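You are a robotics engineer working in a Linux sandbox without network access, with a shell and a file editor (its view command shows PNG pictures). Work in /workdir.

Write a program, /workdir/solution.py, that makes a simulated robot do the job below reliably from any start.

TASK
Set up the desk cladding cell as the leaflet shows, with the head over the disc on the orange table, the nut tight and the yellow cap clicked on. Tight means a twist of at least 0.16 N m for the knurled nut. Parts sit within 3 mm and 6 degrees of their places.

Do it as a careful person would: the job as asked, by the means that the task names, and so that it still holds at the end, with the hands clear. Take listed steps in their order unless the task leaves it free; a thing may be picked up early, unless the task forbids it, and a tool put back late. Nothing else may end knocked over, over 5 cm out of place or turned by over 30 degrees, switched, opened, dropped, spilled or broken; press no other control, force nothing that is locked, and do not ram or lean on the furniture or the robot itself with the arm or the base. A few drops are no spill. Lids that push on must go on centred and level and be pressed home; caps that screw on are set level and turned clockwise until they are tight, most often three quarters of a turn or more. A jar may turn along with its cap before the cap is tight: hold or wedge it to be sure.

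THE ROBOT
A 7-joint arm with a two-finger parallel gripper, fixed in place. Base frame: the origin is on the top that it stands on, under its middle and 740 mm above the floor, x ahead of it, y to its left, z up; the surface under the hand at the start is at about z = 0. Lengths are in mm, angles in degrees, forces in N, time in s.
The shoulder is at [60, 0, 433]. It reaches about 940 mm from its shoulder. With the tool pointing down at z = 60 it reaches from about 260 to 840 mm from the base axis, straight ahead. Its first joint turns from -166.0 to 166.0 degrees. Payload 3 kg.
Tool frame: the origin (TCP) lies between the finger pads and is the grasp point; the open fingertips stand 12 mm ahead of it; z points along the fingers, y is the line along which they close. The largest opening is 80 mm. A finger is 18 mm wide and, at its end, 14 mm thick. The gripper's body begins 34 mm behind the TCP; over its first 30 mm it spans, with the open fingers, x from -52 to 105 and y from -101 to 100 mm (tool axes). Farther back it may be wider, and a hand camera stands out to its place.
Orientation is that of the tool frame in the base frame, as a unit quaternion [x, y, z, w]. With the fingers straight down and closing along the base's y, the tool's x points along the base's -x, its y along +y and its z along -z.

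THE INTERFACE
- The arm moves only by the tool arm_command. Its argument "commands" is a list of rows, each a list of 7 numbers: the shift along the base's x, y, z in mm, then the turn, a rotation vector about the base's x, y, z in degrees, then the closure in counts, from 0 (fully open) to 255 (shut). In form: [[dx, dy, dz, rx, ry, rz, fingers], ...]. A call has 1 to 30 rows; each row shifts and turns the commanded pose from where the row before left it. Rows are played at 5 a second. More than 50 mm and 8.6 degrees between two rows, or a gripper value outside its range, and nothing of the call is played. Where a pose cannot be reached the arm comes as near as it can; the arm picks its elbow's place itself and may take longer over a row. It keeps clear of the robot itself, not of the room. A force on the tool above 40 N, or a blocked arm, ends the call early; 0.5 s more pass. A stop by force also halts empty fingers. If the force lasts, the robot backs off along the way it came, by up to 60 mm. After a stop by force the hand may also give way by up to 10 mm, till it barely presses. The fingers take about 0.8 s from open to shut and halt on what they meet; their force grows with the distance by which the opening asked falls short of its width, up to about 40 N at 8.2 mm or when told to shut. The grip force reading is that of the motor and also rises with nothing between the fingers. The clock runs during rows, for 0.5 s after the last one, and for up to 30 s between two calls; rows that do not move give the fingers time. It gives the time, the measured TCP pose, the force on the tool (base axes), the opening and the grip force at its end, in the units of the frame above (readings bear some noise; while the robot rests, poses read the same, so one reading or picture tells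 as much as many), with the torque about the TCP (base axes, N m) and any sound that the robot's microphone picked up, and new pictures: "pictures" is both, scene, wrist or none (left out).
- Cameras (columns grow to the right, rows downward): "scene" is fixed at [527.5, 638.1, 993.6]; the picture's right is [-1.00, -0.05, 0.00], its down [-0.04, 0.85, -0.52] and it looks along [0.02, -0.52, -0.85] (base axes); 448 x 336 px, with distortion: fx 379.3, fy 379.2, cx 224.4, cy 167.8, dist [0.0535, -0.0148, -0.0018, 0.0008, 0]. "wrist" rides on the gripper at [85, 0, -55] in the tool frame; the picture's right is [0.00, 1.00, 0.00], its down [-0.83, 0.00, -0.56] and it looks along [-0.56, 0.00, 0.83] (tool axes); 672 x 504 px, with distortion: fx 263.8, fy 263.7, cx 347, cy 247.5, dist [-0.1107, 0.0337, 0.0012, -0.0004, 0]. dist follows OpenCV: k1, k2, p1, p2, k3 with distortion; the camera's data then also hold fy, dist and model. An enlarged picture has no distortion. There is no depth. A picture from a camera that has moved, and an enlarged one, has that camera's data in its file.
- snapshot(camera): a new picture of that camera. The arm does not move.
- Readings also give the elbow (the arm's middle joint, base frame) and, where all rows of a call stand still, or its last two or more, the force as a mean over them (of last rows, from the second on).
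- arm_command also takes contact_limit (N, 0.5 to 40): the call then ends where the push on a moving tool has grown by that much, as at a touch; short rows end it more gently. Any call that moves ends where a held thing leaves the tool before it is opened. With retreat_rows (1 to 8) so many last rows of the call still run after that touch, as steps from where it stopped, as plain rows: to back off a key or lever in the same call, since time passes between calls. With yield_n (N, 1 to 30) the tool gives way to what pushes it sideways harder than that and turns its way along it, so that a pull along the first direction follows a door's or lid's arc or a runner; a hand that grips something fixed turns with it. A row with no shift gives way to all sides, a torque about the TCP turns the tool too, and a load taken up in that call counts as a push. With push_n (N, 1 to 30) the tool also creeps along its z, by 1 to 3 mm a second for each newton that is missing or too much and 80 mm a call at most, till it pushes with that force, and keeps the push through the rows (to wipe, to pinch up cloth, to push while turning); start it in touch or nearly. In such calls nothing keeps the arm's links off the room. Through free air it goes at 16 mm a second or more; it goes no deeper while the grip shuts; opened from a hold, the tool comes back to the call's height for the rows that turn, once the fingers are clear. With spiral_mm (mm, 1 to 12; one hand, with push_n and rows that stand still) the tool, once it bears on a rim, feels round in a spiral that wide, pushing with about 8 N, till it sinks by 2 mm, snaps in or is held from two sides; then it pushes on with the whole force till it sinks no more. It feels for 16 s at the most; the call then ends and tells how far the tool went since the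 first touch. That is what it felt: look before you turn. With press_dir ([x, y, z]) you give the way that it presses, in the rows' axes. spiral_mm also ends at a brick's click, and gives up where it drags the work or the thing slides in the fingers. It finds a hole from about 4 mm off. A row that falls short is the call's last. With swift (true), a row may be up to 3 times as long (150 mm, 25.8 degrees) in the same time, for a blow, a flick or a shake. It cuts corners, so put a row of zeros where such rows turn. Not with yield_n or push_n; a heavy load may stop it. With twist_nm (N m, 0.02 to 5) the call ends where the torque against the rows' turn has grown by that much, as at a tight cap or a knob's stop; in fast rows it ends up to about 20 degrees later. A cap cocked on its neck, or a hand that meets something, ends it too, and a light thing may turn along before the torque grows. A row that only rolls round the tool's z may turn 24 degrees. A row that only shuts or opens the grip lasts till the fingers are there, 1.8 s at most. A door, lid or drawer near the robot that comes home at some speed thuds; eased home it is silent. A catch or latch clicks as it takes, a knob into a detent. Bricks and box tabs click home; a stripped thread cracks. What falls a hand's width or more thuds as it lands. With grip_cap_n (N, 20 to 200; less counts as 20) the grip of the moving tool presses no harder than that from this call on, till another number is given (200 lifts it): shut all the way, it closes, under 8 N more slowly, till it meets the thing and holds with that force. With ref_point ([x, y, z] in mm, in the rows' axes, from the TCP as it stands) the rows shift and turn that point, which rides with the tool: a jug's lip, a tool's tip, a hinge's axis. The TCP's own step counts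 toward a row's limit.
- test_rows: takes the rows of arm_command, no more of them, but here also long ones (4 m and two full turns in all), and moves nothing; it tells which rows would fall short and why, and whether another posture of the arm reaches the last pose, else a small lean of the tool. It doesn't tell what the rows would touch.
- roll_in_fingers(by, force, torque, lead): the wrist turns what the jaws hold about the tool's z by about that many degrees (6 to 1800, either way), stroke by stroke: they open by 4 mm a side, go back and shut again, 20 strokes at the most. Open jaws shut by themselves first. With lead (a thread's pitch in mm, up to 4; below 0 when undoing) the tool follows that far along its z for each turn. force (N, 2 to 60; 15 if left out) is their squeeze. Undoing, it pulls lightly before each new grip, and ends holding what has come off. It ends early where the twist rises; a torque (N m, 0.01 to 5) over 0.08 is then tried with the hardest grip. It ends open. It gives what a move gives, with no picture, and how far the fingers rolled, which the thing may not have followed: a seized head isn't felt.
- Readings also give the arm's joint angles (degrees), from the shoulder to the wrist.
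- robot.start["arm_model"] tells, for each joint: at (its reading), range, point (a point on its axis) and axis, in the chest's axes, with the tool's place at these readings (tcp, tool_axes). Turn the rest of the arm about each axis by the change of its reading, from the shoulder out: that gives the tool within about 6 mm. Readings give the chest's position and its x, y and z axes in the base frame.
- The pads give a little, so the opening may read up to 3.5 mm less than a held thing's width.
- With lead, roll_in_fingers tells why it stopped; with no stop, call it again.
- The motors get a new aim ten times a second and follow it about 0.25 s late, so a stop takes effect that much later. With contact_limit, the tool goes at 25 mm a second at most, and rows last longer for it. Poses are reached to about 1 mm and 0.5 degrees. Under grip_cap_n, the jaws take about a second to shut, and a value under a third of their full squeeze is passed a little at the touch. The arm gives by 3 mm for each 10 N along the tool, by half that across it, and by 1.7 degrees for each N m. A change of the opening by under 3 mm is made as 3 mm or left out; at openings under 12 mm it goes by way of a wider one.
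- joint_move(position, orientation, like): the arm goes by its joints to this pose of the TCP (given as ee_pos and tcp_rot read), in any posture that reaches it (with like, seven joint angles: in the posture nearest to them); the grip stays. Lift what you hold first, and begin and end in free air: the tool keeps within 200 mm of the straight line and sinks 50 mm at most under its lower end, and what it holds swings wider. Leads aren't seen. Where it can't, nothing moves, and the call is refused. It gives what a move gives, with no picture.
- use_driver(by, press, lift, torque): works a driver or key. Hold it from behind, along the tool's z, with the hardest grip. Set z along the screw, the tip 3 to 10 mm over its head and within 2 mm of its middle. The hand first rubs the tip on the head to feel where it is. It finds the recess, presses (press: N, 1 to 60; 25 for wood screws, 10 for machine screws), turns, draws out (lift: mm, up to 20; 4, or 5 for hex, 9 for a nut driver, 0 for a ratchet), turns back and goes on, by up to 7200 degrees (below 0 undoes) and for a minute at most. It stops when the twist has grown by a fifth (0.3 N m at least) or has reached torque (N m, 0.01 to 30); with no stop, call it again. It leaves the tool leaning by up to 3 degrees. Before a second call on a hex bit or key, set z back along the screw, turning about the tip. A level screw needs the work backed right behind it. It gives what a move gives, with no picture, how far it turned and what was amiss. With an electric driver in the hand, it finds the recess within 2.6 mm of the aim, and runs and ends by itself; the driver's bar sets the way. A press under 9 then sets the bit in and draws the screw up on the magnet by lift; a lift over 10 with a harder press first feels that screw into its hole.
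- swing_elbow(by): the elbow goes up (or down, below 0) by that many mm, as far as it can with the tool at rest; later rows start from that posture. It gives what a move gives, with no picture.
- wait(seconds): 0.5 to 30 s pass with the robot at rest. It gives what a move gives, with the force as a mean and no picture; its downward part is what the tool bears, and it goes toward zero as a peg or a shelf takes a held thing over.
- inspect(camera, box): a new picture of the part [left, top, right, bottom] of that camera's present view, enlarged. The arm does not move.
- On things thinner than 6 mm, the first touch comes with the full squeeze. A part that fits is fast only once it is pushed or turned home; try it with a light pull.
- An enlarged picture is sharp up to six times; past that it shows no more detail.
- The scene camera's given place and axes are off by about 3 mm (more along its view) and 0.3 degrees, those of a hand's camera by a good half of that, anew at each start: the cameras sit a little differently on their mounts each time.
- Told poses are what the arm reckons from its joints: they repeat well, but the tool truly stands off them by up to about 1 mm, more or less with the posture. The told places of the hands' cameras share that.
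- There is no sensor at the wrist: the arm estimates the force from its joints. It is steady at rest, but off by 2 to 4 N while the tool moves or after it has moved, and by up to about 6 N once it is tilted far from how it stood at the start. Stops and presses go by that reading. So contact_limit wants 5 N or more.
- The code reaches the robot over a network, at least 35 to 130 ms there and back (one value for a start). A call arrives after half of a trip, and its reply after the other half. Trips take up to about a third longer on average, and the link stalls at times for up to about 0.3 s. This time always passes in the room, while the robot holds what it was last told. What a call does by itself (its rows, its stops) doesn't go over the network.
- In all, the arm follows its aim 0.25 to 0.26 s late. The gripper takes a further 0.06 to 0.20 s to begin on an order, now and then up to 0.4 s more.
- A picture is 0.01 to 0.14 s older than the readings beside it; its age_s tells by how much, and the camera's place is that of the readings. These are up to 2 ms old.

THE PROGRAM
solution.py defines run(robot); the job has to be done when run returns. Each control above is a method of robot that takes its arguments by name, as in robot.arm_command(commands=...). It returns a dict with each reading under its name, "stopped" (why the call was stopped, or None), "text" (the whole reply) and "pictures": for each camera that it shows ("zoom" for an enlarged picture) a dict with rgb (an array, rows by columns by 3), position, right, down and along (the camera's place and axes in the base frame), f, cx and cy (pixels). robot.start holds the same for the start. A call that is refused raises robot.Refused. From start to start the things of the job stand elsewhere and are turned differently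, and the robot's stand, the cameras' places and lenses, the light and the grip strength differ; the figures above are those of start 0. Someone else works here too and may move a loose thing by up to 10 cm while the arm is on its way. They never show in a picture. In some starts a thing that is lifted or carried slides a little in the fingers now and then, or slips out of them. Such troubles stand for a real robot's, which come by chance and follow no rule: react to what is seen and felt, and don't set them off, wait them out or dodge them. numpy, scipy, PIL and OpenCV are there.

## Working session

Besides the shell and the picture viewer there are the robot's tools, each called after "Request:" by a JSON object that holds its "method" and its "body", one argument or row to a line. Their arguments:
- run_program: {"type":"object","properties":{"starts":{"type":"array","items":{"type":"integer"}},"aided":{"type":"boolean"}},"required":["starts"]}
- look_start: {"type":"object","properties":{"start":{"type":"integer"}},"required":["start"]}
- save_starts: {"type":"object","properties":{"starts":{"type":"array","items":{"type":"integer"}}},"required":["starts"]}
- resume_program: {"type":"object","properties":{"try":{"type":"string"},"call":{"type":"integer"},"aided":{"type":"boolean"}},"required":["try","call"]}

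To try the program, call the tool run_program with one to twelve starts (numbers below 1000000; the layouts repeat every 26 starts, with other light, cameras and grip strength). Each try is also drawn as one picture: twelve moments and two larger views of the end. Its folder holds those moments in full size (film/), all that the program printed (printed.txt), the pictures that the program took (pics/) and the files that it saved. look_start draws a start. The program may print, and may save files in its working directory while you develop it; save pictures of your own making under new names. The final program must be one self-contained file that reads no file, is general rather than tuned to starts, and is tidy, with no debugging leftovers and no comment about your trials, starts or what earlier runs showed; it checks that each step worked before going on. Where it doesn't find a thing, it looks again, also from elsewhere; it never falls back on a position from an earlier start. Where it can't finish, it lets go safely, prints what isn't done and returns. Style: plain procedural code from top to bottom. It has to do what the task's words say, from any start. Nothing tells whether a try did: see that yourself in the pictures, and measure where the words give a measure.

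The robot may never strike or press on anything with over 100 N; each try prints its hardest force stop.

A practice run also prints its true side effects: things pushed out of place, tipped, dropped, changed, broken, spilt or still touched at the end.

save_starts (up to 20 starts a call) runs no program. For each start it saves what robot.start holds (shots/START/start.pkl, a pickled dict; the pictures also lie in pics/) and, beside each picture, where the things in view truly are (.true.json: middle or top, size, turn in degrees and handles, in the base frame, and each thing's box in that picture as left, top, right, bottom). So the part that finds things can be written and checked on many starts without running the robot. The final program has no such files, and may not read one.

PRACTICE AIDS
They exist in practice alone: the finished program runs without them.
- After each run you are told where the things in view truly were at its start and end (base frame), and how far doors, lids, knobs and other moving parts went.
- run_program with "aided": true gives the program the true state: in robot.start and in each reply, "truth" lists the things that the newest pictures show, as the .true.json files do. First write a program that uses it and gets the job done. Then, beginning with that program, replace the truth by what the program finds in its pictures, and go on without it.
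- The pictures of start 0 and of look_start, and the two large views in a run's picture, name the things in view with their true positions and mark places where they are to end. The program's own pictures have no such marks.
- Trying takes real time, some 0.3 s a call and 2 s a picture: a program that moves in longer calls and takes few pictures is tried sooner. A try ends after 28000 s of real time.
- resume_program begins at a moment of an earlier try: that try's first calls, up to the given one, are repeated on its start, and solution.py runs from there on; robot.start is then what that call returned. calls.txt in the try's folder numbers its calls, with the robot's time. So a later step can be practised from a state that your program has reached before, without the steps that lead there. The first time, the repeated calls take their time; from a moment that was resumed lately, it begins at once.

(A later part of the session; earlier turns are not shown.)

```bash
cd /workdir && cat src/10_geometry.py src/20_things.py
```

```text
"""Sets up the desk cladding cell in the leaflet's order.

Every thing is a solid made of boxes and rods. Its edges are fitted to the hand camera's pictures,
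grasps and paths are checked against a height map of the desk, and each part is measured once more
in the hand, over its place, and after it is let go. Lengths are in mm; poses are 4 x 4 matrices.
"""
from collections import namedtuple
from contextlib import suppress
from functools import lru_cache
from itertools import islice, product
from types import SimpleNamespace

import cv2
import numpy as np
from scipy.fft import fft2, ifft2
from scipy.linalg import block_diag
from scipy.ndimage import gaussian_filter
from scipy.spatial.transform import Rotation


class Trouble(Exception):
    """A step did not go as it should."""


Seat = namedtuple("Seat", "host at depth drop")
S = SimpleNamespace()
X, Y, Z = np.eye(3)


# ---------------------------------------------------------------- poses and solids

def turn(axis, degrees):
    return Rotation.from_rotvec(np.radians(degrees) * np.asarray(axis, float)).as_matrix()


def pose(position=(0, 0, 0), rotation=None):
    T = np.eye(4)
    T[:3, 3] = position
    if rotation is not None:
        T[:3, :3] = rotation
    return T


def nudge(step):
    """The pose of a small step: a shift, then a rotation vector in degrees."""
    return pose(step[:3], turn(step[3:], 1))


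def about(centre, step):
    return pose(centre) @ nudge(step) @ pose(-centre)


def lifted(T, height):
    return pose(Z * height) @ T


def apply(T, points):
    return np.asarray(points, float) @ T[:3, :3].T + T[:3, 3]


def unapply(T, points):
    return (np.asarray(points, float) - T[:3, 3]) @ T[:3, :3]


def unit(v):
    return v / (np.linalg.norm(v, axis=-1, keepdims=True) + 1e-9)


def angle(u, v):
    return np.degrees(np.arccos(np.clip(unit(u) @ unit(v), -1, 1)))


def rotation_between(A, B):
    """The rotation vector, in degrees and base axes, that turns pose A into pose B."""
    return Rotation.from_matrix(B[:3, :3] @ A[:3, :3].T).as_rotvec(degrees=True)


def swing(u, v):
    """The least rotation that takes direction u to direction v."""
    axis = np.cross(u, v)
    if np.linalg.norm(axis) < 1e-6:
        axis = np.cross(u, X if abs(u[0]) < 0.9 else Y)
    return turn(unit(axis), angle(u, v))


def box(x, y, z0, z1, a, b, a1=None, b1=None, cut=False):
    """An upright box with half sizes a, b at its foot and a1, b1 at its top; a cut one is a hole."""
    return False, x, y, z0, z1, a, b, a1 or a, b1 or b, cut


def rod(x, y, z0, z1, r, r1=None, cut=False):
    return True, x, y, z0, z1, r, r, r1 or r, r1 or r, cut


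def distance(shape, points):
    """Signed distance of points from a solid, below zero inside."""
    x, y, z = np.moveaxis(np.asarray(points, np.float32), -1, 0)
    solid = np.full(x.shape, 1e4, np.float32)
    hollow = solid.copy()
    for is_rod, cx, cy, z0, z1, a, b, a1, b1, cut in shape:
        dz = np.maximum(z0 - z, z - z1)
        if (a, b) != (a1, b1):
            share = np.clip((z - z0) / (z1 - z0), 0, 1)
            a, b = a + (a1 - a) * share, b + (b1 - b) * share
        if is_rod:
            side = np.hypot(x - cx, y - cy) - a
            outside = np.maximum(side, 0) ** 2
        else:
            dx, dy = np.abs(x - cx) - a, np.abs(y - cy) - b
            side, outside = np.maximum(dx, dy), np.maximum(dx, 0) ** 2 + np.maximum(dy, 0) ** 2
        d = np.sqrt(outside + np.maximum(dz, 0) ** 2) + np.minimum(np.maximum(side, dz), 0)
        if cut:
            hollow = np.minimum(hollow, d)
        else:
            solid = np.minimum(solid, d)
    return np.maximum(solid, -hollow)


@lru_cache(None)
def skin(shape, step):
    """Points about a step apart on the faces of a solid, its holes taken as filled."""
    def spread(lo, hi):
        return np.linspace(lo, hi, int(np.ceil((hi - lo) / step)) + 1)

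    points = []
    for is_rod, x, y, z0, z1, a0, b0, a1, b1, cut in shape:
        for z in [] if cut else spread(z0, z1):
            a, b = np.interp(z, (z0, z1), (a0, a1)), np.interp(z, (z0, z1), (b0, b1))
            if is_rod:
                rings = [(r, spread(0, 2 * np.pi * r) / r) for r in (spread(0.1, a) if z in (z0, z1) else [a])]
                u, v = np.concatenate([[r * np.cos(phi), r * np.sin(phi)] for r, phi in rings], 1)
            else:
                u, v = np.meshgrid(spread(-a, a), spread(-b, b))
                keep = (np.abs(u) == a) | (np.abs(v) == b) | (z in (z0, z1))
                u, v = u[keep], v[keep]
            points.append(np.stack([x + u, y + v, np.full(len(u), z)], 1))
    return np.concatenate(points)


@lru_cache(None)
def middle(shape):
    points = skin(shape, 6)
    return (points.min(0) + points.max(0)) / 2


@lru_cache(None)
def radius(shape):
    return np.linalg.norm(skin(shape, 6) - middle(shape), axis=1).max()


def hidden(shape, points, eye):
    """Which points the solid hides from the eye, all in the solid's own frame."""
    length = np.linalg.norm(eye - points, axis=1)
    ray = unit(eye - points)
    along = np.full(len(points), 0.5)
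    hit = np.zeros(len(points), bool)
    live = np.arange(len(points))
    for _ in range(70):
        if not len(live):
            break
        d = distance(shape, points[live] + ray[live] * along[live, None])
        hit[live[d < -0.2]] = True
        along[live] += np.maximum(d, np.minimum(0.5 + 0.1 * along[live], 2))
        live = live[(d >= -0.2) & (along[live] < length[live])]
    return hit


def edges(shape, eye, step):
    """Points on the edges and outlines of a solid that the eye sees, and the edges' directions."""
    points, directions = [], []

    def add_line(p, q):
        p, q = np.array(p, float), np.array(q, float)
        n = int(np.clip(np.linalg.norm(q - p) / step, 3, 50))
        points.append(p + (np.arange(n)[:, None] + 0.5) / n * (q - p))
        directions.append(np.tile(unit(q - p), (n, 1)))

    for is_rod, x, y, z0, z1, a0, b0, a1, b1, cut in shape:
        for z, a, b in (z0, a0, b0), (z1, a1, b1):
            if is_rod:
                phi = np.linspace(0, 2 * np.pi, int(np.clip(2 * np.pi * a / step, 10, 120)), endpoint=False)
                points.append(np.stack([x + a * np.cos(phi), y + a * np.sin(phi), np.full(len(phi), z)], 1))
                directions.append(np.stack([-np.sin(phi), np.cos(phi), np.zeros(len(phi))], 1))
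            else:
                for s in -1, 1:
                    add_line([x - a, y + s * b, z], [x + a, y + s * b, z])
                    add_line([x + s * a, y - b, z], [x + s * a, y + b, z])
        if is_rod:
            ratio = (a0 + (a1 - a0) * (eye[2] - z0) / (z1 - z0)) / (np.hypot(eye[0] - x, eye[1] - y) + 1e-6)
            sides = [] if cut or abs(ratio) > 0.98 else [-np.arccos(ratio), np.arccos(ratio)]
            phi = np.arctan2(eye[1] - y, eye[0] - x) + np.array(sides)
            corners = zip(np.cos(phi), np.sin(phi))
        else:
            corners = (-1, -1), (-1, 1), (1, -1), (1, 1)
        for u, v in corners:
            add_line([x + u * a0, y + v * b0, z0], [x + u * a1, y + v * b1, z1])
    points, directions = np.concatenate(points), np.concatenate(directions)
    keep = np.abs(distance(shape, points)) < 0.15
    keep[keep] = ~hidden(shape, points[keep], eye)
    return points[keep], directions[keep]


# ---------------------------------------------------------------- the kit and the robot's hand
# The cell's frame: origin under the middle of its plate, x toward the post's side, y toward the disc's.

def rail(x, y, foot, along_x):
    def piece(z0, z1, length, width, mouth, cut):
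        sizes = (length, width, length, mouth) if along_x else (width, length, mouth, length)
        return box(x, y, foot + z0, foot + z1, *sizes, cut=cut)

    return piece(0, 16, 89.6, 7.4, 7.4, False), piece(0, 12, 86.4, 2.8, 2.8, True), piece(12, 16, 86.4, 2.8, 4.4, True)


RACK_SLOTS = [pose([15, -172 - 56 * i, 6]) for i in range(4)]
TUBE = np.array([100, 312.5, 90.5])
TABLE_AND_POST = (box(-22, 0, 30, 44, 50, 80), rod(-22, 38, 38, 44, 28.7, cut=True), box(-22, -42, 38, 44, 28.7, 22.7, cut=True),
                  rod(58, 38, 8, 16, 22), rod(58, 38, 16, 100, 17), box(58, 38, 100, 141, 8, 8),
                  box(58, 38, 141, 143.5, 8, 8, 6, 6), rod(58, 38, 143.5, 158, 3.95))
SHAPES = {
    "cell": TABLE_AND_POST,
    "plate": (*TABLE_AND_POST, box(0, 0, 0, 8, 107.5, 116), *rail(98, 0, 8, False), *rail(-98, 0, 8, False),
              *rail(0, 105, 8, True), *rail(0, -105, 8, True)),
    "rack": (box(15, -255.5, 0, 6, 95, 104.3), *(p for T in RACK_SLOTS for p in rail(*T[:3, 3], True))),
    "holder": (box(100, 243, 0, 14, 32, 98), rod(*TUBE[:2], 14, TUBE[2], 21), rod(*TUBE[:2], 14, TUBE[2], 17.2, cut=True),
               rod(100, 176.5, 4, 14, 14.6, cut=True), rod(100, 244.5, 4, 14, 11.6, cut=True)),
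    "leaflet": (box(0, 0, 0, 297, 1, 210),),
    "wall": (box(470, 100, 1496, 1500, 50, 900),),
    "stand": (box(-22, 45, 60, 100, 180, 172), rod(60, 0, 100, 500, 72), box(-20, 0, 100, 250, 80, 95),
              rod(-160, 170, 100, 1000, 45)),
    "disc": (rod(0, 0, 0, 18, 27.8),),
    "block": (box(0, 0, 0, 24, 22, 28), box(0, 12, 20, 24, 13.5, 8, cut=True), box(0, -12, 20, 24, 13.5, 8, cut=True)),
    "collar": (rod(0, 0, 0, 22, 17), rod(0, 0, 0, 22, 12, cut=True)),
    "arm": (box(0, 0, 0, 22, 22, 62), box(0, 40, 0, 22, 8.35, 8.35, cut=True), rod(0, -40, 0, 22, 16.5, cut=True)),
    "nut": (rod(0, 0, 0, 15, 13.85), rod(0, 0, 0, 15, 4.3, cut=True)),
    "nozzle": (rod(0, 0, 0, 52, 4.2, 16), rod(0, 0, 52, 74, 16), rod(0, 0, 74, 86, 20.9), rod(0, 0, 56, 86, 11.9, cut=True)),
    "body": (rod(0, 0, 0, 10, 11), rod(0, 0, 10, 48, 21.9), rod(0, 0, 37, 48, 14.45, cut=True), rod(0, 0, 0, 37, 6.9, cut=True)),
    "lens": (rod(0, 0, 0, 10, 14), rod(0, 0, 10, 35, 18), rod(0, 0, 35, 44, 5.1)),
    "cap": (rod(0, 0, 0, 14.5, 9.5), rod(0, 0, 14.5, 16, 9.5, 8), rod(0, 0, 0, 11, 5.3, cut=True)),
    "guard": (box(0, 0, 0, 52, 85, 1.88),),
}
PANELS = ["panel 1", "panel 2", "panel 3"]
SHAPES.update({name: (box(0, 0, 0, 125, 85, 1.88),) for name in PANELS})
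SHEETS = PANELS + ["guard"]
FIXED = ["cell", "plate", "rack", "holder", "wall"]
ROOM = ["stand", "wall"]
ROUND = ["disc", "collar", "nut", "nozzle", "body", "lens", "cap"]
REVERSIBLE = ["disc", "collar", "arm", "nut"]
LOOSE = ["disc", "block", "collar", "arm", "nut", "nozzle", "body", "lens", "cap"]

# The ways a part can rest on the desk, as rotation vectors; upright comes first.
UPRIGHT, ON_SIDE, ON_END, ON_HEAD = (0, 0, 0), (0, 90, 0), (90, 0, 0), (0, 180, 0)
ON_CONE, TIP_UP = (0, 77.3, 0), (0, 102, 0)
RESTS = {"disc": [UPRIGHT], "block": [UPRIGHT, ON_HEAD, ON_SIDE, ON_END], "collar": [UPRIGHT, ON_SIDE],
         "arm": [UPRIGHT, ON_SIDE], "nut": [UPRIGHT, ON_SIDE], "nozzle": [UPRIGHT, ON_CONE, ON_HEAD],
         "body": [UPRIGHT, ON_SIDE, ON_HEAD], "lens": [UPRIGHT, ON_SIDE, ON_HEAD], "cap": [UPRIGHT, ON_SIDE, ON_HEAD]}
LEANING = {"nozzle": [ON_SIDE, TIP_UP]}

# Bounds of redness, blueness and brightness against the picture's own, in logarithms.
ANY = -9, 9
COLOURS = {"disc": ((-0.05, 0.25), (-0.25, 0.05), ANY), "block": ((-0.13, 0.15), (-0.2, 0.1), (-1.1, 9)),
           "collar": ((-0.15, 0.08), (-0.08, 0.14), (-0.85, 9)), "arm": ((0.2, 9), (-0.15, 0.25), ANY),
           "nut": ((-0.05, 0.3), (-0.9, -0.1), ANY), "nozzle": ((0.07, 0.5), (-0.5, 0), ANY),
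           "body": ((-9, -0.08), (0.17, 9), ANY), "lens": ((-0.18, 0.15), (-0.1, 0.22), (-9, -0.45)),
           "cap": ((-0.05, 0.28), (-9, -0.3), ANY)}

# Where the pads' middle may hold a part: x, y, z, the turn of the jaws from the part's y, their width, and a cost.
# A rough grip serves only to set the part aside.
ROUGH = 5
GRIPS = {
    "disc": [(0, 0, 17, 0, 55.6, 0), (0, 0, 20.5, 0, 55.6, 0.5)],
    "block": [(0, 0, z, spin, width, cost) for z, cost in ((18, 0), (21.5, 0.3), (12, 1)) for spin, width in ((90, 44), (0, 56))],
    "collar": [(0, 0, 19, 0, 34, 0), (0, 0, 14, 0, 34, 0), (0, 0, 22, 0, 34, 0.8)],
    "arm": [(0, y, z, spin, 44, abs(y - 10) / 25 + (z - 13) / 8) for y in (10, 28, -10, 46, -30) for z in (13, 16, 22)
            for spin in (90, 270)] + [(0, -57.9, 13, spin, 8.2, ROUGH) for spin in (0, 180)],
    "nut": [(0, 0, 11.5, 0, 27.7, 0), (0, 0, 15, 0, 27.7, 0.5), (0, 0, 7.5, 0, 27.7, 0.5)],
    "nozzle": [(0, 0, 85, 0, 41.8, 0), (0, 0, 80, 0, 41.8, 0), (0, 0, 88, 0, 41.8, 0.6), (0, 0, 60, 0, 32, 0)],
    "body": [(0, 0, 36, 0, 43.8, 0), (0, 0, 28, 0, 43.8, 0.2), (0, 0, 44, 0, 43.8, 0.5)],
    "lens": [(0, 0, 27, 0, 36, 0), (0, 0, 23, 0, 36, 0.3), (0, 0, 33, 0, 36, 0.8)],
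    "cap": [(0, 0, 11.5, 0, 19, 0), (0, 0, 15, 0, 19, 0.8), (0, 0, 7.5, 0, 19, 0.8)],
}
GRIPS.update({name: [(x, 0, SHAPES[name][0][4] - depth, 0, 4, abs(x) / 25 + (18 - depth) / 25)
                     for x in range(-70, 71, 10) for depth in (18, 9, 4)] for name in SHEETS})

# Seats: the thing that takes a part, the part's pose on it, how far it goes in, and from how high it may be let go.
SEATS = {
    "disc": ("cell", pose([-22, 38, 38]), 6, 0), "block": ("cell", pose([-22, -42, 38], turn(Z, 90)), 6, 0),
    "collar": ("cell", pose([58, 38, 100]), 58, 12), "arm": ("cell", pose([18, 38, 122], turn(Z, -90)), 36, 0),
    "nut": ("cell", pose([58, 38, 144]), 14, 0), "nozzle": ("arm", pose([0, -40, -52]), 74, 9),
    "body": ("nozzle", pose([0, 0, 76]), 10, 0), "lens": ("body", pose([0, 0, 38]), 10, 0),
    "cap": ("lens", pose([0, 0, 35]), 9, 0),
    "panel 1": ("plate", pose([0, 105, 8]), 16, 0), "panel 2": ("plate", pose([98, 0, 8], turn(Z, 90)), 16, 0),
    "panel 3": ("plate", pose([0, -105, 8]), 16, 0), "guard": ("plate", pose([-98, 0, 8], turn(Z, 90)), 16, 12.5),
}
SEATS = {name: Seat(*entry) for name, entry in SEATS.items()}
LAST_BIT = {"nut": 7, "cap": 3}
# The arm sags in its play and the nut drags it round; the head's parts make up for that within their own play.
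TOWARD_POST = {"body": (1.3, -0.7), "lens": (1.1, -0.6)}
IN_TUBE = Seat("holder", pose(TUBE - 74 * Z), 74, 30)
IN_RACK = [Seat("rack", slot, 16, 0) for slot in RACK_SLOTS]

WOBBLY_NOZZLE = (rod(0, 0, 0, 92, 28),)

PALM = (box(0, 0, -105, -34, 31, 101, 20, 101),)
HAND = PALM + (box(-41, 0, -83, -44, 11, 17), box(90, 0, -82, -46, 17, 13), box(52, 0, -98, -68, 24, 5),
               rod(0, 0, -165, -105, 45), box(0, -60, -147, -105, 36, 27))
PAD, JAW_ROOM = 3, 11
REGRASP = 4
DOWN = np.diag([-1.0, 1.0, -1.0])


def fingers(opening):
    pieces = (-6, 12, 0, 14.3, 9), (-15, -6, 9, 19, 10), (-24, -15, 14, 24.5, 10.5), (-34, -24, 12, 24.5, 11)
    return tuple(box(0, side * (round(opening) + inner + outer) / 2, z0, z1, width, (outer - inner) / 2)
                 for side in (-1, 1) for z0, z1, inner, outer, width in pieces)
```

```bash
cd /workdir && cat src/30_arm.py src/40_pictures.py
```

```text
# ---------------------------------------------------------------- the arm's joints

def learn_arm(start):
    model, origin, axes = start["arm_model"], np.array(start["chest position"]), np.array(start["chest axes"])
    S.rest = np.radians(model["at"])
    S.low, S.high = np.radians(np.array(model["range"]) + [4, -4]).T
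    S.low[3] = np.radians(33)
    S.pivots, S.axes = np.array(model["point"]) @ axes + origin, unit(np.array(model["axis"]) @ axes)
    S.rest_tool = pose(np.array(model["tcp"]) @ axes + origin,
                       Rotation.from_matrix((np.array(model["tool_axes"]) @ axes).T).as_matrix())
    S.shoulder = S.pivots[0]


def forward(joints):
    """Tool poses, and the joints' pivots and axes, for rows of joint angles."""
    n = len(joints)
    R, shift = np.tile(np.eye(3), (n, 1, 1)), np.zeros((n, 3))
    pivots, axes = np.empty((n, 7, 3)), np.empty((n, 7, 3))
    for j in range(7):
        pivots[:, j], axes[:, j] = R @ S.pivots[j] + shift, R @ S.axes[j]
        K, a = np.cross(np.eye(3), S.axes[j]), (joints[:, j] - S.rest[j])[:, None, None]
        R = R @ (np.eye(3) + np.sin(a) * K + (1 - np.cos(a)) * (K @ K))
        shift = pivots[:, j] - R @ S.pivots[j]
    T = np.tile(np.eye(4), (n, 1, 1))
    T[:, :3, :3], T[:, :3, 3] = R, shift
    return T @ S.rest_tool, pivots, axes


def inverse(tools, joints):
    """Joint angles near the given ones for each tool pose, and whether they reach it."""
    joints, left = np.clip(joints, S.low, S.high), np.arange(len(tools))
    for _ in range(25):
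        T, pivots, axes = forward(joints[left])
        twist = Rotation.from_matrix(tools[left, :3, :3] @ T[:, :3, :3].transpose(0, 2, 1)).as_rotvec()
        error = np.concatenate([(tools[left, :3, 3] - T[:, :3, 3]) / 300, twist], 1)
        J = np.concatenate([np.cross(axes, T[:, None, :3, 3] - pivots) / 300, axes], 2)
        off = np.linalg.norm(error, axis=1) > 0.002
        left, error, J = left[off], error[off], J[off]
        if not len(left):
            break
        for _ in range(2):
            step = (J @ np.linalg.solve(J.transpose(0, 2, 1) @ J + 5e-4 * np.eye(6), error[..., None]))[..., 0]
            J = J * ~((joints[left] <= S.low) & (step < 0) | (joints[left] >= S.high) & (step > 0))[..., None]
        joints[left] = np.clip(joints[left] + step / np.maximum(1, np.abs(step).max(1, keepdims=True) / 0.4), S.low, S.high)
    return joints, ~np.isin(np.arange(len(tools)), left)


def awkwardness(joints):
    room = np.degrees(np.minimum(joints - S.low, S.high - joints))
    return (1.2 * joints[..., 2] ** 2 + 0.4 * joints[..., 4] ** 2
            + (np.maximum(0, 1 - room / [15, 10, 15, 12, 15, 15, 25]) ** 2).sum(-1))


def postures(tools, ground, rise=0):
    """The easiest joint angles for each tool pose and their awkwardness, infinite where there are none.

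    The tool must also be able to go straight up from there by the rise.
    """
    seeds = np.radians([[-1.2 * swung, 15, swung, 115, 0, 45, 0] for swung in (0, -45, 45)]
                       + [[0, 20, 0, 150, flipped, 0, 0] for flipped in (-140, 140)])
    tools = np.repeat(tools, len(seeds), 0)
    start, reach = np.tile(seeds, (len(tools) // len(seeds), 1)), tools[:, :2, 3] - S.shoulder[:2]
    start[:, 0] += np.arctan2(reach[:, 1], reach[:, 0])
    spin = forward(start)[0][:, :3, :3].transpose(0, 2, 1) @ tools[:, :3, :3]
    roll, midway = np.arctan2(spin[:, 1, 0] - spin[:, 0, 1], spin[:, 0, 0] + spin[:, 1, 1]), (S.low[6] + S.high[6]) / 2
    start[:, 6] = (roll - midway + np.pi) % (2 * np.pi) + midway - np.pi
    joints, good = inverse(tools, start)
    good &= arm_room(ground, joints) > 0
    cost = np.full(len(tools), np.inf)
    if good.any():
        above, reached = inverse(lifted(tools[good], rise), joints[good])
        reached &= np.abs(above - joints[good]).max(1) < 0.7
        cost[good] = np.where(reached, np.maximum(awkwardness(joints[good]), awkwardness(above)), np.inf)
    best = len(seeds) * np.arange(len(tools) // len(seeds)) + cost.reshape(-1, len(seeds)).argmin(1)
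    return joints[best], cost[best]


# ---------------------------------------------------------------- room to move

MAP_CORNER, MAP_SIZE = np.array([-700, -1100]), (960, 1104)


def grow(heights, cells):
    return cv2.dilate(heights, cv2.getStructuringElement(cv2.MORPH_ELLIPSE, (2 * cells + 1, 2 * cells + 1)))


def map_index(points, pitch=2):
    index = ((points[..., :2] - MAP_CORNER) / pitch).astype(int)
    return tuple(np.clip(index[..., k], 0, MAP_SIZE[k] * 2 // pitch - 1) for k in (0, 1))


def height_map(without=(), floor=0):
    """Heights of all known things on a 2 mm grid, widened by 2, 6 and 14 mm and by the arm's girth."""
    heights = np.full(MAP_SIZE, floor, np.float32)
    for name, T in S.things.items():
        if name not in without and name != S.held:
            shape = WOBBLY_NOZZLE if name == "nozzle" and T[2, 2] > 0.9 and T[2, 3] < 10 else SHAPES[name]
            points = apply(T, skin(shape, 4 if name in ROOM + ["leaflet"] else 1.4))
            np.maximum.at(heights, map_index(points), points[:, 2])
    tight = grow(heights, 1)
    wide = grow(tight, 2)
    coarse = heights.reshape(MAP_SIZE[0] // 4, 4, -1, 4).max((1, 3))
    girth = np.max([grow(coarse, cells) + rise for cells, rise in ((8, 22), (7, 42), (5, 57), (3, 63))], 0)
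    return SimpleNamespace(bare=heights, tight=tight, wide=wide, roomy=grow(wide, 4), girth=girth)


def headroom(heights, poses, points):
    """For each pose, how far the points that ride with it stay above the heights."""
    points, poses, gaps = points.astype(np.float32), poses.astype(np.float32), []
    for some in np.array_split(poses, 1 + len(poses) // 30):
        world = points @ some[:, :3, :3].transpose(0, 2, 1) + some[:, None, :3, 3]
        gaps.append((world[..., 2] - heights[map_index(world)]).min(1))
    return np.concatenate(gaps)


def arm_room(ground, joints):
    """How far the wrist, the forearm and the elbow stay above the things on the desk."""
    T, pivots, axes = forward(joints)
    wrist, side, back = pivots[:, 5], axes[:, 5], -axes[:, 4]
    balls = np.stack([T[:, :3, 3] - 205 * T[:, :3, 2], wrist, wrist + 70 * side, wrist + 60 * (side + back),
                      wrist + 50 * side + 130 * back, wrist + 25 * side + 200 * back, wrist + 270 * back, pivots[:, 3]], 1)
    own_base = np.linalg.norm(balls[..., :2] - S.shoulder[:2], axis=-1) < 230
    own_base[:, :5] = False
    return np.where(own_base, 99, balls[..., 2] - ground.girth[map_index(balls, 8)]).min(1)


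def arm_solids():
    """The links of the arm as rods, each with its pose."""
    (tool,), (pivots,), _ = forward(S.joints[None])
    ends = S.shoulder * [1, 1, 0], S.shoulder, pivots[3], pivots[5], tool[:3, 3] - 190 * tool[:3, 2]
    return {f"link {k}": ((rod(0, 0, -50, 50 + round(np.linalg.norm(last - first), -1), 72),), pose(first, swing(Z, last - first)))
            for k, (first, last) in enumerate(zip(ends, ends[1:]))}


def carried_points():
    points = [skin(HAND, 14), skin(fingers(S.opening), 10)]
    if S.held:
        points.append(apply(S.in_hand, skin(SHAPES[S.held], 9)))
    return np.concatenate(points)


# ---------------------------------------------------------------- moving

def note(reply):
    """Keeps the readings of a reply."""
    S.tool = pose(reply["ee_pos"], Rotation.from_quat(reply["tcp_rot"]).as_matrix())
    S.joints, S.opening, S.force = np.radians(reply["joint angles"]), reply["opening"], np.array(reply["force"])
    S.heard += str(reply.get("heard", ""))
    dbg_reply(reply)  #DBG
    return reply


def play(rows, **options):
    """Plays rows, and keeps track of the pose that the arm is told to hold."""
    for first in range(0, len(rows), 30):
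        batch = np.array(rows[first:first + 30], float)
        reply = note(S.robot.arm_command(commands=[[*row, S.closure] for row in batch.tolist()], **options))
        for row in batch:
            S.aim = about(S.aim[:3, 3], row) @ S.aim
        if reply["stopped"] or "push_n" in options or "out of reach" in reply["text"]:
            S.aim = S.tool
            break
    return reply


def steps_between(first, last, stride):
    step = np.concatenate([last[:3, 3] - first[:3, 3], rotation_between(first, last)])
    n = int(max(np.linalg.norm(step[:3]) / stride, np.linalg.norm(step[3:]) / 6)) + 1
    return [step / n] * n


def off_by(tool):
    return np.linalg.norm(tool[:3, 3] - S.tool[:3, 3]), np.linalg.norm(rotation_between(S.tool, tool))


def check_arrival(tool, reply):
    if S.held and S.opening < S.held_width - 2:
        raise Trouble(f"the {S.held} slipped in the fingers")
    if reply["stopped"] or max(off_by(tool)) > 4:
        raise Trouble(f"the arm stopped {off_by(tool)[0]:.0f} mm short: {reply['stopped']}")


def line(*tools, stride=25, **options):
    """Goes through the poses in straight lines."""
    rows = [row for first, last in zip((S.aim,) + tools, tools) for row in steps_between(first, last, stride)]
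    check_arrival(tools[-1], play(rows, **options))


def closure_for(opening):
    return int(round(255 * (1 - np.clip(opening, 0, 80) / 80.2)))


def set_jaws(opening):
    S.closure = closure_for(opening)
    play([np.zeros(6)] * 2)


def by_joints(tool, joints, halvings=3):
    """Goes to a pose in the given posture. A way that the robot refuses is taken in halves."""
    try:
        reply = note(S.robot.joint_move(position=tool[:3, 3].tolist(), like=np.degrees(joints).tolist(),
                                        orientation=Rotation.from_matrix(tool[:3, :3]).as_quat().tolist()))
    except S.robot.Refused:
        log("   refused", halvings, np.degrees(S.joints).round(), np.degrees(joints).round())  #DBG
        if not halvings:
            return line(tool)
        halfway = (S.joints + joints) / 2
        by_joints(forward(halfway[None])[0][0], halfway, halvings - 1)
        return by_joints(tool, joints, halvings - 1)
    log("   posture off", np.degrees(S.joints - joints).round()) if np.abs(S.joints - joints).max() > 0.2 else 0  #DBG
    S.aim = tool if max(off_by(tool)) < 2 else S.tool
    check_arrival(tool, reply)


def sweep(first, last):
    """Joint angles at short steps along the way between two postures."""
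    return np.linspace(first, last, int(np.abs(last - first).max() / 0.03) + 2)


def straight_up(tool, joints):
    """Poses from this one upward, as far as the arm gets, each with its joint angles."""
    way = [(tool, joints)]
    while tool[2, 3] < 430:
        tool = lifted(tool, 45)
        (joints,), (good,) = inverse(tool[None], joints[None])
        if not good or np.abs(joints - way[-1][1]).max() > 0.35:
            break
        way.append((tool, joints))
    return way


def climb(way, ground, points):
    """A way that gets higher than the straight one, found by trying small swerves, leans and swings of the elbow."""
    ways = [way[:k + 1] for k in range(len(way))]
    for _ in range(40):
        ways.sort(key=lambda way: 30 * awkwardness(way[-1][1]) + 4 * len(way) - way[-1][0][2, 3])
        if ways[0][-1][0][2, 3] > 380:
            break
        parents = [ways[int(k) % len(ways)] for k in S.chance.exponential(12, 120)]
        steps = S.chance.normal([0, 0, 22, 0, 0, 0], [20, 20, 16, 5, 5, 4], (120, 6)) * S.chance.uniform(0.3, 1.3, (120, 1))
        tools = np.array([about(way[-1][0][:3, 3], step) @ way[-1][0] for way, step in zip(parents, steps)])
        before = np.array([way[-1][1] for way in parents])
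        after, good = inverse(tools, before + S.chance.normal(0, 0.12, before.shape))
        good &= (np.abs(after - before).max(1) < 0.4) & (arm_room(ground, after) > 0)
        for share in 1, 0.65, 0.3:
            between = forward(before[good] + share * (after - before)[good])[0]
            good[good] = headroom(ground.wide, between, points) > 4
        ways += [parents[k] + [(tools[k], after[k])] for k in np.flatnonzero(good)]
    return ways[0]


def crossing(ups, downs, ground, points):
    """The stops of the lowest clear way from the foot of one way up to the foot of another, or None."""
    cramped = arm_room(ground, S.joints[None])[0] <= 5
    for i, j in sorted(np.ndindex(len(ups), len(downs)), key=sum):
        path = sweep(ups[i][1], downs[j][1])
        poses, clear = forward(path)[0], arm_room(ground, path) > 5
        if clear[clear[:12].argmax() * cramped:].all() and headroom(ground.roomy, poses, points).min() > 18:
            length = np.linalg.norm(np.diff(poses[:, :3, 3], axis=0), axis=1).sum()
            between = np.linspace(0, len(path) - 1, int(length / 350) + 2)[1:-1].astype(int)
            log("travel", i, j, "to", downs[0][0][:3, 3], "q", np.degrees(downs[0][1]).round())  #DBG
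            return ups[1:i + 1] + [(poses[k], path[k]) for k in between] + downs[j::-1]


def travel(tool, joints, ground):
    """Goes by the joints to a pose in free air: up, across as low as is clear, and down."""
    points, ends = carried_points(), (straight_up(S.tool, S.joints), straight_up(tool, joints))
    stops = crossing(*ends, ground, points)
    for _ in range(3):
        log("climbing") if not stops else 0  #DBG
        stops = stops or crossing(*[climb(way, ground, points) for way in ends], ground, points)
    if not stops:
        raise Trouble("there is no clear way for the arm")
    for stop in stops:
        by_joints(*stop)
# ---------------------------------------------------------------- pictures

def make_view(picture, camera=None):
    """A picture with its camera's pose T, corrected as far as that camera is known, and with what may hide things in it."""
    T = pose(picture["position"], Rotation.from_matrix(
        np.stack([picture["right"], picture["down"], picture["along"]], 1)).as_matrix())
    rgb = np.asarray(picture["rgb"])
    view = SimpleNamespace(T=T, f=picture["f"], centre=np.array([picture["cx"], picture["cy"]]), lens=picture.get("dist"),
                           rgb=rgb, soft=cv2.GaussianBlur(rgb.astype(np.float32) + 20, (0, 0), 0.8),
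                           in_front={}, mask=None, slack=0)
    view.level = np.percentile(view.soft.mean(2), 75)
    if camera == "wrist":
        view.tool = pose(S.tool[:3, 3], T[:3, :3] @ S.mount[:3, :3].T)
        view.T = view.tool @ S.mount @ nudge(S.mount_error)
        view.in_front = {"hand": (PALM + fingers(S.opening), view.tool)}
    if camera == "scene":
        view.tool, view.T, view.slack = S.tool, S.cameras["scene"].T, 0.3
        view.in_front = {"hand": (HAND + fingers(S.opening), S.tool), **arm_solids()}
    if S.held:
        view.in_front[S.held] = SHAPES[S.held], view.tool @ S.in_hand
    dbg_view(view)  #DBG
    return view


def project(view, points):
    local = unapply(view.T, points)
    flat = local[..., :2] / np.maximum(local[..., 2:], 1e-3)
    if view.lens is not None:
        k1, k2, p1, p2 = view.lens[:4]
        x, y = flat[..., 0], flat[..., 1]
        r2 = np.minimum(x * x + y * y, 6)
        gain = 1 + k1 * r2 + k2 * r2 * r2
        flat = np.stack([x * gain + 2 * p1 * x * y + p2 * (r2 + 2 * x * x),
                         y * gain + p1 * (r2 + 2 * y * y) + 2 * p2 * x * y], -1)
    return view.centre + view.f * flat


def in_picture(view, pixels, border=3):
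    return ((pixels > border) & (pixels < np.array(view.rgb.shape[1::-1]) - 1 - border)).all(-1)


def sample(image, pixels):
    """An image's values at any array of pixel places."""
    flat = pixels.reshape(-1, 2).astype(np.float32)
    grid = np.concatenate([flat, np.zeros((-len(flat) % 2048, 2), np.float32)]).reshape(-1, 2048, 2)
    values = cv2.remap(image, grid, None, cv2.INTER_LINEAR, borderMode=cv2.BORDER_REPLICATE)
    return values.reshape(grid.size // 2, -1)[:len(flat)].reshape(pixels.shape[:-1] + (-1,))


def enlarged(camera, frame):
    return make_view(S.robot.inspect(camera=camera, box=np.round(frame).astype(int).tolist())["pictures"]["zoom"], camera)


def close_up(points, margin=0, camera="wrist"):
    """A new view, enlarged round some points."""
    S.cameras["wrist"].T = S.tool @ S.mount
    whole = S.cameras[camera]
    size = np.array(whole.rgb.shape[1::-1])
    pixels = np.clip(project(whole, points), 0, size)
    spare = margin * whole.f / np.linalg.norm(np.mean(points, 0) - whole.T[:3, 3])
    half = size / 2 * np.clip(((np.ptp(pixels, axis=0) + 2 * spare + 8) / size).max(), 1 / 6, 0.98)
    centre = np.clip((pixels.min(0) + pixels.max(0)) / 2, half, size - half)
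    return enlarged(camera, np.concatenate([centre - half, centre + half]))


def look_down(spot, height, ground, face=None):
    """Takes the hand's camera over a spot, or as near as the arm gets; or to one side, to see a face that points so."""
    tools, costs = [], []
    inward = unit((S.shoulder - spot) * [1, 1, 0])
    for back, side in product((-160, -80, 0, 80, 160, 240, 320), [0] if face is None else (-150, 0, 150)):
        shift = back * inward + side * np.cross(Z, inward)
        eye = np.array([*spot[:2], height]) + shift
        for yaw in range(0, 360, 45):
            R = swing(-Z, unit(spot - eye)) @ turn(Z, yaw) @ turn(Y, 16) @ DOWN
            tools.append(pose(eye - R @ S.mount[:3, 3], R))
            costs.append(np.linalg.norm(shift) / 60 + (0 if face is None else max(0, 140 - abs(shift @ face)) / 15))
    joints, effort = postures(np.array(tools), ground)
    cost = costs + effort + 0.3 * np.abs(joints - S.joints).max(1)
    cost[headroom(ground.roomy, np.array(tools), carried_points()) < 25] = np.inf
    if not np.isfinite(cost.min()):
        raise Trouble("the camera can't be taken there")
    travel(tools[cost.argmin()], joints[cost.argmin()], ground)


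def overview():
    """A view, enlarged twice, of what lies ahead of the fingers."""
    width, height = S.cameras["wrist"].rgb.shape[1::-1]
    return enlarged("wrist", [width / 4, height / 14, 3 * width / 4, height / 14 + height / 2])


def begin(robot):
    S.robot, S.held, S.closure, S.mount_error = robot, None, 0, np.zeros(6)
    S.things, S.seated, S.heard = {"stand": pose()}, {}, ""
    S.chance = np.random.default_rng(0)
    learn_arm(robot.start)
    note(robot.start)
    S.aim = S.tool
    S.cameras = {name: make_view(picture) for name, picture in robot.start["pictures"].items()}
    S.mount = np.linalg.inv(S.tool) @ S.cameras["wrist"].T
```

```bash
cd /workdir && cat src/50_fitting.py
```

```text
# ---------------------------------------------------------------- fitting solids to pictures

def outline(name, T):
    return apply(T, skin(SHAPES[name], 12))


def in_sight(view, name, points):
    """Which points lie in the picture with no other known thing in front of them."""
    eye = view.T[:3, 3]
    pixels = project(view, points)
    keep = in_picture(view, pixels)
    if view.mask is not None and keep.any():
        keep &= sample(view.mask, pixels)[:, 0] > 0.5
    ignored = SHEETS + ROOM + [S.held] + (FIXED if name in FIXED else ["cell"])
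    others = {other: (SHAPES[other], T) for other, T in S.things.items() if other not in ignored}
    for other, (shape, T) in {**others, **view.in_front}.items():
        if other != name and keep.any():
            ray, offset = unit(points - eye), apply(T, middle(shape)) - eye
            near = keep & (np.linalg.norm(np.cross(ray, offset), axis=1) < radius(shape) + 1)
            keep[near] = ~hidden(shape, unapply(T, points[near]), unapply(T, eye))
    return keep


def edges_in_view(view, name, T):
    """The edges of a thing that a view should show. Of a sheet only the outline counts."""
    shape, eye = SHAPES[name], unapply(T, view.T[:3, 3])
    points, directions = edges(shape, eye, np.clip(radius(shape) / 25, 1, 4))
    keep = in_sight(view, name, apply(T, points))
    if name in SHEETS:
        outward = points - middle(shape)
        on_face = np.abs(outward) > skin(shape, 6).max(0) - middle(shape) - 0.01
        keep &= (on_face & (outward * (eye - points) > 0)).sum(1) < 2
    return points[keep], directions[keep]


def copies(name, views):
    """Copies of the views to fit a thing to. A sheet is also told from the bright rails behind it by hue alone."""
    return [SimpleNamespace(**{**vars(view), "soft": soft, "first": view.T}) for view in views
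            for soft in ([view.soft / view.soft.sum(2, keepdims=True)] if name in SHEETS else []) + [view.soft]]


def edge_offsets(view, points, directions, reach):
    """For each edge point: the way across the edge, how far that way the picture's edge lies, and its clearness."""
    across = unit(np.cross(points - view.T[:3, 3], directions))
    pitch = max(np.median(unapply(view.T, points)[:, 2]) / view.f, reach / 25, 0.12)
    reach = max(reach, 1.5 * pitch)
    steps = pitch * np.arange(-int(reach / pitch) - 2, int(reach / pitch) + 3)
    here = project(view, points)
    sideways, along = project(view, points + across) - here, project(view, points + directions * 1.5 * pitch) - here
    profile = sum(sample(view.soft, (here + k * along)[:, None] + steps[:, None] * sideways[:, None]) for k in (-1, 0, 1))
    slope = np.linalg.norm(profile[:, 2:] - profile[:, :-2], axis=2) / profile.mean((1, 2))[:, None]
    before, peak, after, steps = slope[:, :-2], slope[:, 1:-1], slope[:, 2:], steps[2:-2]
    score = (peak >= before) * (peak > after) * (peak > 0.045) * np.minimum(peak, 0.4) * np.exp(-3 * (steps / reach) ** 2)
    best = np.arange(len(points)), score.argmax(1)
    between = 0.5 * (before - after)[best] / (before - 2 * peak + after - 1e-6)[best]
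    offset = steps[best[1]] + pitch * np.clip(between, -0.5, 0.5)
    return across, offset, (score[best] > 0) * np.minimum(peak[best] / 0.12, 1) / (1 + (2.5 * offset / reach) ** 2) ** 2


def levers(points, across, centre):
    """How the edges move across themselves with a shift and with a turn, in degrees, about a centre."""
    return np.concatenate([across, np.radians(np.cross(points - centre, across))], 1)


def fit(name, guess, views, doubt, reach=4, axes=np.eye(3), slack=0.15, mount_doubt=0.001):
    """The pose T that best explains the views, with the share and the surplus length of edges that they confirm.

    doubt tells how far the guess may be off in shifts along, and turns about, the given axes. Each view's
    camera may be off by the slack, and all of them alike by mount_doubt; that error is given too.
    """
    views, frame = copies(name, views), np.kron(np.eye(2), axes)
    camera_doubt = np.kron([max(slack, view.slack) for view in views] + [mount_doubt], [1, 1, 1, 0.1, 0.1, 0.1])
    prior = block_diag(np.diag(camera_doubt ** -2.0), frame @ np.diag(np.asarray(doubt, float) ** -2) @ frame.T)
    centre, steps, T = apply(guess, middle(SHAPES[name])), np.zeros((len(views) + 2, 6)), guess
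    for k, reach in enumerate(np.geomspace(reach, 0.7, 9 if reach < 7 else 15)):
        if k % 3 == 0:
            outlines = [edges_in_view(view, name, T) for view in views]
        normal, pull, shown = prior.copy(), -prior @ steps.ravel(), []
        for i, (view, (points, directions)) in enumerate(zip(views, outlines)):
            if len(points) > 20:
                world = apply(T, points)
                across, offset, weight = edge_offsets(view, world, directions @ T[:3, :3].T, reach)
                shown.append(np.sqrt(weight))
                J = np.zeros((len(points), len(steps), 6))
                J[:, i] = J[:, -2] = -levers(unapply(view.T, world), across @ view.T[:3, :3], 0)
                J[:, -1] = levers(world, across, centre + steps[-1, :3])
                J, weight = J.reshape(len(points), -1), 2 * weight / max(reach, 1)
                normal, pull = normal + J.T @ (J * weight[:, None]), pull + J.T @ (weight * offset)
        steps += np.linalg.solve(normal, pull).reshape(-1, 6)
        T = about(centre, steps[-1]) @ guess
        for view, step in zip(views, steps):
            view.T = view.first @ nudge(step + steps[-2])
    newest = shown[-1].mean() if shown else 0
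    shown = np.concatenate(shown + [np.zeros(5)])
    return SimpleNamespace(T=T, share=shown.mean(), newest=newest, surplus=(shown - 0.45).sum(), mount_error=steps[-2])


def scan(name, T, views, frame, spans, count=3):
    """The poses near T whose edges match the views best. Spans list shifts along, and turns about, a frame's axes."""
    steps = np.array(list(product(*map(np.atleast_1d, spans))), float)
    turns, score = turn(steps[:, 3:], 1).astype(np.float32), np.zeros(len(steps))
    for view in copies(name, views):
        points, directions = edges_in_view(view, name, T)
        some = slice(None, None, 1 + len(points) // 200)
        points, directions = apply(T, points[some]), directions[some] @ T[:3, :3].T
        across = 0.9 * unit(np.cross(points - view.T[:3, 3], directions))
        view.T = np.linalg.inv(frame) @ view.T
        for first in range(0, len(steps) * (len(points) > 20), 2000):
            batch = slice(first, first + 2000)
            a, b = (sample(view.soft, project(view, unapply(frame, points + side) @ turns[batch].transpose(0, 2, 1)
                                              + steps[batch, None, :3])) for side in (across, -across))
            score[batch] += np.minimum(np.linalg.norm(a - b, axis=2) / (a + b).sum(2), 0.06).mean(1)
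    found, leverage = [], np.repeat([1, np.radians(radius(SHAPES[name]))], 3)
    for _ in range(count):
        best = steps[score.argmax()]
        found.append(frame @ nudge(best) @ np.linalg.inv(frame) @ T)
        score[np.linalg.norm((steps - best) * leverage, axis=1) < 3] = -1
    return found


def tint(values):
    """Redness and blueness of logarithmic colours."""
    return values[..., 0] - values[..., 1], values[..., 2] - values[..., 1]


def colour_fits(name, T, views):
    """Whether the views show the part's colour where it would stand."""
    shape, colours = SHAPES[name], []
    surface = skin(shape, 4)[np.abs(distance(shape, skin(shape, 4))) < 0.2]
    for view in views:
        points = apply(T, surface[~hidden(shape, surface, unapply(T, view.T[:3, 3]))])
        points = points[in_sight(view, name, points)]
        if len(points):
            colours.append(np.log(sample(view.soft, project(view, points)) / view.level))
    if not colours:
        return False
    colour = np.median(np.concatenate(colours), 0)
    log("      colour", name, np.array([*tint(colour), colour.mean()])) if DBG.colour else 0  #DBG
    return all(low <= value <= high for value, (low, high) in zip([*tint(colour), colour.mean()], COLOURS[name]))


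def register(views, name, doubt):
    """Corrects the pose of views from the scene's camera by a thing whose own pose is known."""
    place, span, results = S.things[name], np.arange(-3 * doubt, 3.1 * doubt, 0.75), []
    for seen in scan(name, place, views, views[0].T, [span, span, 0, 0, 0, 0]):
        T = place @ np.linalg.inv(seen) @ views[0].T
        shifted = [SimpleNamespace(**{**vars(view), "T": T, "slack": 0}) for view in views]
        result = fit(name, place, shifted, [0.01] * 6, 2, slack=0.01, mount_doubt=doubt)
        results.append((result.share, T @ nudge(result.mount_error)))
    share, T = max(results, key=lambda result: result[0])
    log("register", name, share, unapply(T, S.things[name][:3, 3]) - unapply(views[0].T, S.things[name][:3, 3]), [round(float(r[0]), 2) for r in results])  #DBG
    if share > 0.4:
        for view in views:
            view.T = T


# ---------------------------------------------------------------- searching

def resting(name, rotation, spot=(0, 0)):
    """The pose of a part that lies on the desk, turned so, with its middle over a spot."""
    centre = rotation @ middle(SHAPES[name])
    return pose([spot[0] - centre[0], spot[1] - centre[1], -(skin(SHAPES[name], 2) @ rotation[2]).min()], rotation)


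def uncovered(view, without):
    """The view, with a mask of the pixels in which no known thing stands."""
    mask = np.pad(np.ones(np.subtract(view.rgb.shape[:2], 8), np.float32), 4)
    solids = {name: (SHAPES[name], T) for name, T in S.things.items() if name not in without}
    for shape, T in {**solids, **view.in_front}.values():
        for piece in shape:
            points = apply(T, skin((piece[:-1] + (False,),), 12))
            points = points[unapply(view.T, points)[:, 2] > 0.3 * np.linalg.norm(points - view.T[:3, 3], axis=1)]
            if len(points):
                cv2.fillConvexPoly(mask, cv2.convexHull(project(view, points).astype(np.int32)), 0)
    return SimpleNamespace(**{**vars(view), "mask": cv2.erode(mask, np.ones((7, 7)))})


def level_grid(spot, spread, height):
    span = np.arange(-spread, spread, 2.0)
    return np.stack(np.broadcast_arrays(spot[0] + span, spot[1] + span[:, None], height), -1)


def peaks(scores, least, apart):
    """The indices of the local maxima of a grid of scores, the highest first."""
    tops = np.argwhere((scores > least) & (scores == cv2.dilate(scores, np.ones((apart, apart)))))
    return sorted(map(tuple, tops), key=lambda top: -scores[top])


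def edge_map(views, places):
    """The edges that the views show on a level grid of places, as complex numbers."""
    total, weights = 0, 1e-6
    for view in views:
        pixels, rays = project(view, places), unit(view.T[:3, 3] - places)
        blur = 0.7 * view.f / (view.T[2, 3] - places[0, 0, 2])
        flat = np.log(sample(cv2.GaussianBlur(view.soft, (0, 0), blur), pixels))
        field = ((cv2.Scharr(flat, -1, 0, 1) - 1j * cv2.Scharr(flat, -1, 1, 0)) ** 2).sum(2) / 32 ** 2
        weight = sample(view.mask, pixels)[..., 0] * (rays @ view.T[:3, 2] < 0) * rays[..., 2] ** 10
        total, weights = total + weight * field / (np.abs(field) + 0.06 ** 2), weights + weight
    return gaussian_filter(total / weights, 0.6).astype(np.complex64)


def likely_poses(name, stance, views, spot, spread):
    """Scores and poses round a spot at which the upper edges of a thing in this stance match the views, the best first."""
    points, directions = edges(SHAPES[name], unapply(stance, Z * 1e5), 1.5)
    points, directions = apply(stance, points), directions @ stance[:3, :3].T
    level = np.abs(directions[:, 2]) < 0.75
    height = np.percentile(points[level, 2], 55, method="nearest")
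    keep = level & (np.abs(points[:, 2] - height) < 14)
    points, directions = points[keep] @ [1, 1j, 0], directions[keep] @ [1, 1j, 0]
    places = level_grid(spot, spread, height)
    spectrum = fft2(edge_map(views, places))
    standing = name in ROUND and abs(stance[2, 2]) > 0.99
    yaws = np.linspace(0, 360, 1 if standing else 24 + int(np.abs(points).max()), endpoint=False)
    scores = []
    for spin in np.exp(1j * np.radians(yaws)):
        pattern, at = np.zeros(spectrum.shape, np.complex64), np.round(points * spin / 2)
        np.add.at(pattern, (at.imag.astype(int), at.real.astype(int)), (directions * spin) ** 2 / len(points))
        scores.append(ifft2(spectrum * fft2(pattern).conj()).real)
    best, which = np.max(scores, 0), np.argmax(scores, 0)
    return [(best[top] * len(points) ** 0.3, pose(places[top] * [1, 1, 0], turn(Z, yaws[which[top]])) @ stance)
            for top in peaks(best, 0.2, 7)[:30]]


def novelties(views, earlier, spot, spread):
    """Places at which the views show edges that earlier views from the same poses did not, the plainest first."""
    places, gain = level_grid(spot, spread, 20), 0
    for view, old in zip(views, earlier):
        view = uncovered(view, FIXED)
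        now, then = (edge_map([SimpleNamespace(**{**vars(one), "mask": view.mask})], places) for one in (view, old))
        gain = np.maximum(gain, gaussian_filter(np.maximum(np.minimum(np.abs(now - then), np.abs(now)) - 0.25, 0), 6))
    DBG.gain = gain  #DBG
    log("novelties", [(places[top][:2].round(), round(float(gain[top]), 3)) for top in peaks(gain, 0.01, 25)[:6]])  #DBG
    return [places[top] for top in peaks(gain, 0.01, 25)]


def clashes(name, T):
    points = apply(T, skin(SHAPES[name], 8))
    return any((distance(SHAPES[other], unapply(place, points)) < -1.5).mean() > 0.3
               for other, place in S.things.items() if other not in (name, S.held))


def settle(name, guess, views, masked):
    """The best fit near a rough guess. It has to hold both with and without the edges of other things."""
    lean, centre = 0.3 if guess[2, 2] > 0.99 else 5, apply(guess, middle(SHAPES[name]))

    def refined(T):
        return fit(name, T, masked, [8, 8, lean if len(views) > 1 else 0.3, lean, lean, 8], 5, slack=0.7)

    best = refined(guess)
    if best.share > 0.27 and abs(guess[2, 2]) < 0.99:
        others = [refined(about(centre, [0, 0, 0, 0, 0, yaw]) @ guess) for yaw in (-12, 12, 180)]
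        best = max(best, refined(best.T), *others, key=lambda result: result.surplus)
    if best.share > 0.35:
        best = min(best, fit(name, best.T, views, [0.1] * 6, 2, slack=0.7), key=lambda result: result.share)
    log("   cand", name, apply(best.T, middle(SHAPES[name])), "tilt", round(angle(best.T[:3, 2], Z)), round(best.share, 2), round(best.surplus))  #DBG
    return best


def search(name, views, spot, spread):
    """Fits of a part that rests on the desk anywhere round a spot, the best first."""
    found = []
    for rest in RESTS[name] + LEANING.get(name, []):
        masked = [uncovered(view, (name, "holder" if rest == UPRIGHT else "")) for view in views]
        guesses = (T for _, T in likely_poses(name, resting(name, turn(rest, 1)), masked, spot, spread)
                   if colour_fits(name, T, views) and not clashes(name, T))
        results = [settle(name, T, views, masked) for T in islice(guesses, 3)]
        found += [result for result in results if result.share > 0.36 and colour_fits(name, result.T, views)]
        found.sort(key=lambda result: -result.surplus)
        if found and is_plain(found[0]):
            break
    return found


def tilts(name):
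    """Rotations that bring each side of a part to the top, about 20 degrees apart."""
    for polar in range(0, 91 if name in REVERSIBLE else 181, 15 if name in ROUND else 18):
        count = 1 if name in ROUND else max(1, 4 * round(4 * np.sin(np.radians(polar))))
        for azimuth in np.arange(count) * 360 / count:
            yield turn(Y, polar) @ turn(Z, azimuth)


def search_askew(name, views, spot):
    """Fits of a part that lies near a spot at any tilt and on anything, the best first. The first view is from above."""
    shape, above, found = SHAPES[name], [uncovered(views[0], FIXED)], []
    guesses = [guess for rotation in tilts(name)
               for guess in likely_poses(name, lifted(resting(name, rotation), 10), above, spot, 40 + round(radius(shape)))[:3]]
    guesses = (T for _, T in sorted(guesses, key=lambda guess: -guess[0]) if colour_fits(name, T, views[:1]))
    for guess in islice(guesses, 14):
        centre, near = apply(guess, middle(shape)), (-1.5, 0, 1.5)
        along_ray = pose(centre, swing(Z, views[0].T[:3, 3] - centre))
        (T,) = scan(name, guess, views, along_ray, [near, near, np.arange(-21, 130, 3), (-8, 0, 8), (-8, 0, 8), 0], 1)
        for reach in 5, 3:
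            result = fit(name, T, views, [6, 6, 6, 12, 12, 12], reach, slack=0.4)
            T = result.T
        log("   cand", name, apply(T, middle(shape)), "tilt", round(angle(guess[:3, 2], Z)), round(angle(T[:3, 2], Z)), round(result.share, 2), round(result.surplus))  #DBG
        if outline(name, T)[:, 2].min() > -4 and colour_fits(name, T, views) and not clashes(name, T):
            found.append(result)
    return sorted(found, key=lambda result: -result.surplus)


def is_plain(result):
    return result.T[2, 2] > 0.99 and result.share > 0.52 and result.surplus > 20


def find_leaflet(views):
    """Tries poses behind the holder for the one whose outline parts warm paper from what is round it."""
    shifts = np.stack(np.meshgrid(np.arange(130, 330, 6), np.arange(200, 480, 8), 0), -1).reshape(-1, 1, 3)
    foot, side = np.linspace(-200, 200, 20), np.linspace(10, 200, 8)
    best, guess = -np.inf, None
    for yaw in np.arange(-21, 22, 1.5):
        lean, score = pose(rotation=turn(Z, yaw) @ turn(Y, 27)), 0
        rims = np.array([[(0, y, inset) for y in foot] + [(0, s * (210 - inset), z) for z in side for s in (-1, 1)]
                         for inset in (4, -5)])
        points = apply(S.things["cell"], apply(lean, rims)[:, None] + shifts)
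        for view in views:
            pixels = project(view, points)
            inner, outer = np.log(sample(view.soft, pixels)) @ [1, 0, -0.6]
            score = score + (np.clip(inner - outer, -0.1, 0.1) * in_picture(view, pixels).all(0)).sum(1)
        if score.max() > best:
            best, guess = score.max(), S.things["cell"] @ pose(shifts[score.argmax(), 0]) @ lean
    return fit("leaflet", guess, views, [5, 5, 0.1, 0.1, 0.1, 1], slack=0.7).T


def orange_spot(view):
    """Where the largest orange patch of a view lies if it is the cell's table, or None."""
    redness, blueness = tint(np.log(view.soft))
    count, _, stats, centres = cv2.connectedComponentsWithStats(((redness > 0.4) & (blueness < -0.1)).astype(np.uint8))
    if count < 2:
        return None
    largest = 1 + stats[1:, cv2.CC_STAT_AREA].argmax()
    ray = view.T[:3, :3] @ [*((centres[largest] - view.centre) / view.f), 1]
    depth = (44 - view.T[2, 3]) / min(ray[2], -0.1)
    return view.T[:3, 3] + ray * depth if stats[largest, cv2.CC_STAT_AREA] * (depth / view.f) ** 2 > 2500 else None


def find_cell(view):
    spot = orange_spot(view)
    guesses = [] if spot is None else likely_poses("cell", pose(), [uncovered(view, FIXED)], spot, 200)
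    results = [fit("cell", T, [view], [9, 9, 0.3, 0.3, 0.3, 5], 6, slack=2) for _, T in guesses[:3]]
    log("cell", spot, [(round(r.share, 2), round(r.surplus)) for r in results])  #DBG
    return max((r for r in results if r.share > 0.5), key=lambda r: r.surplus, default=None)
```

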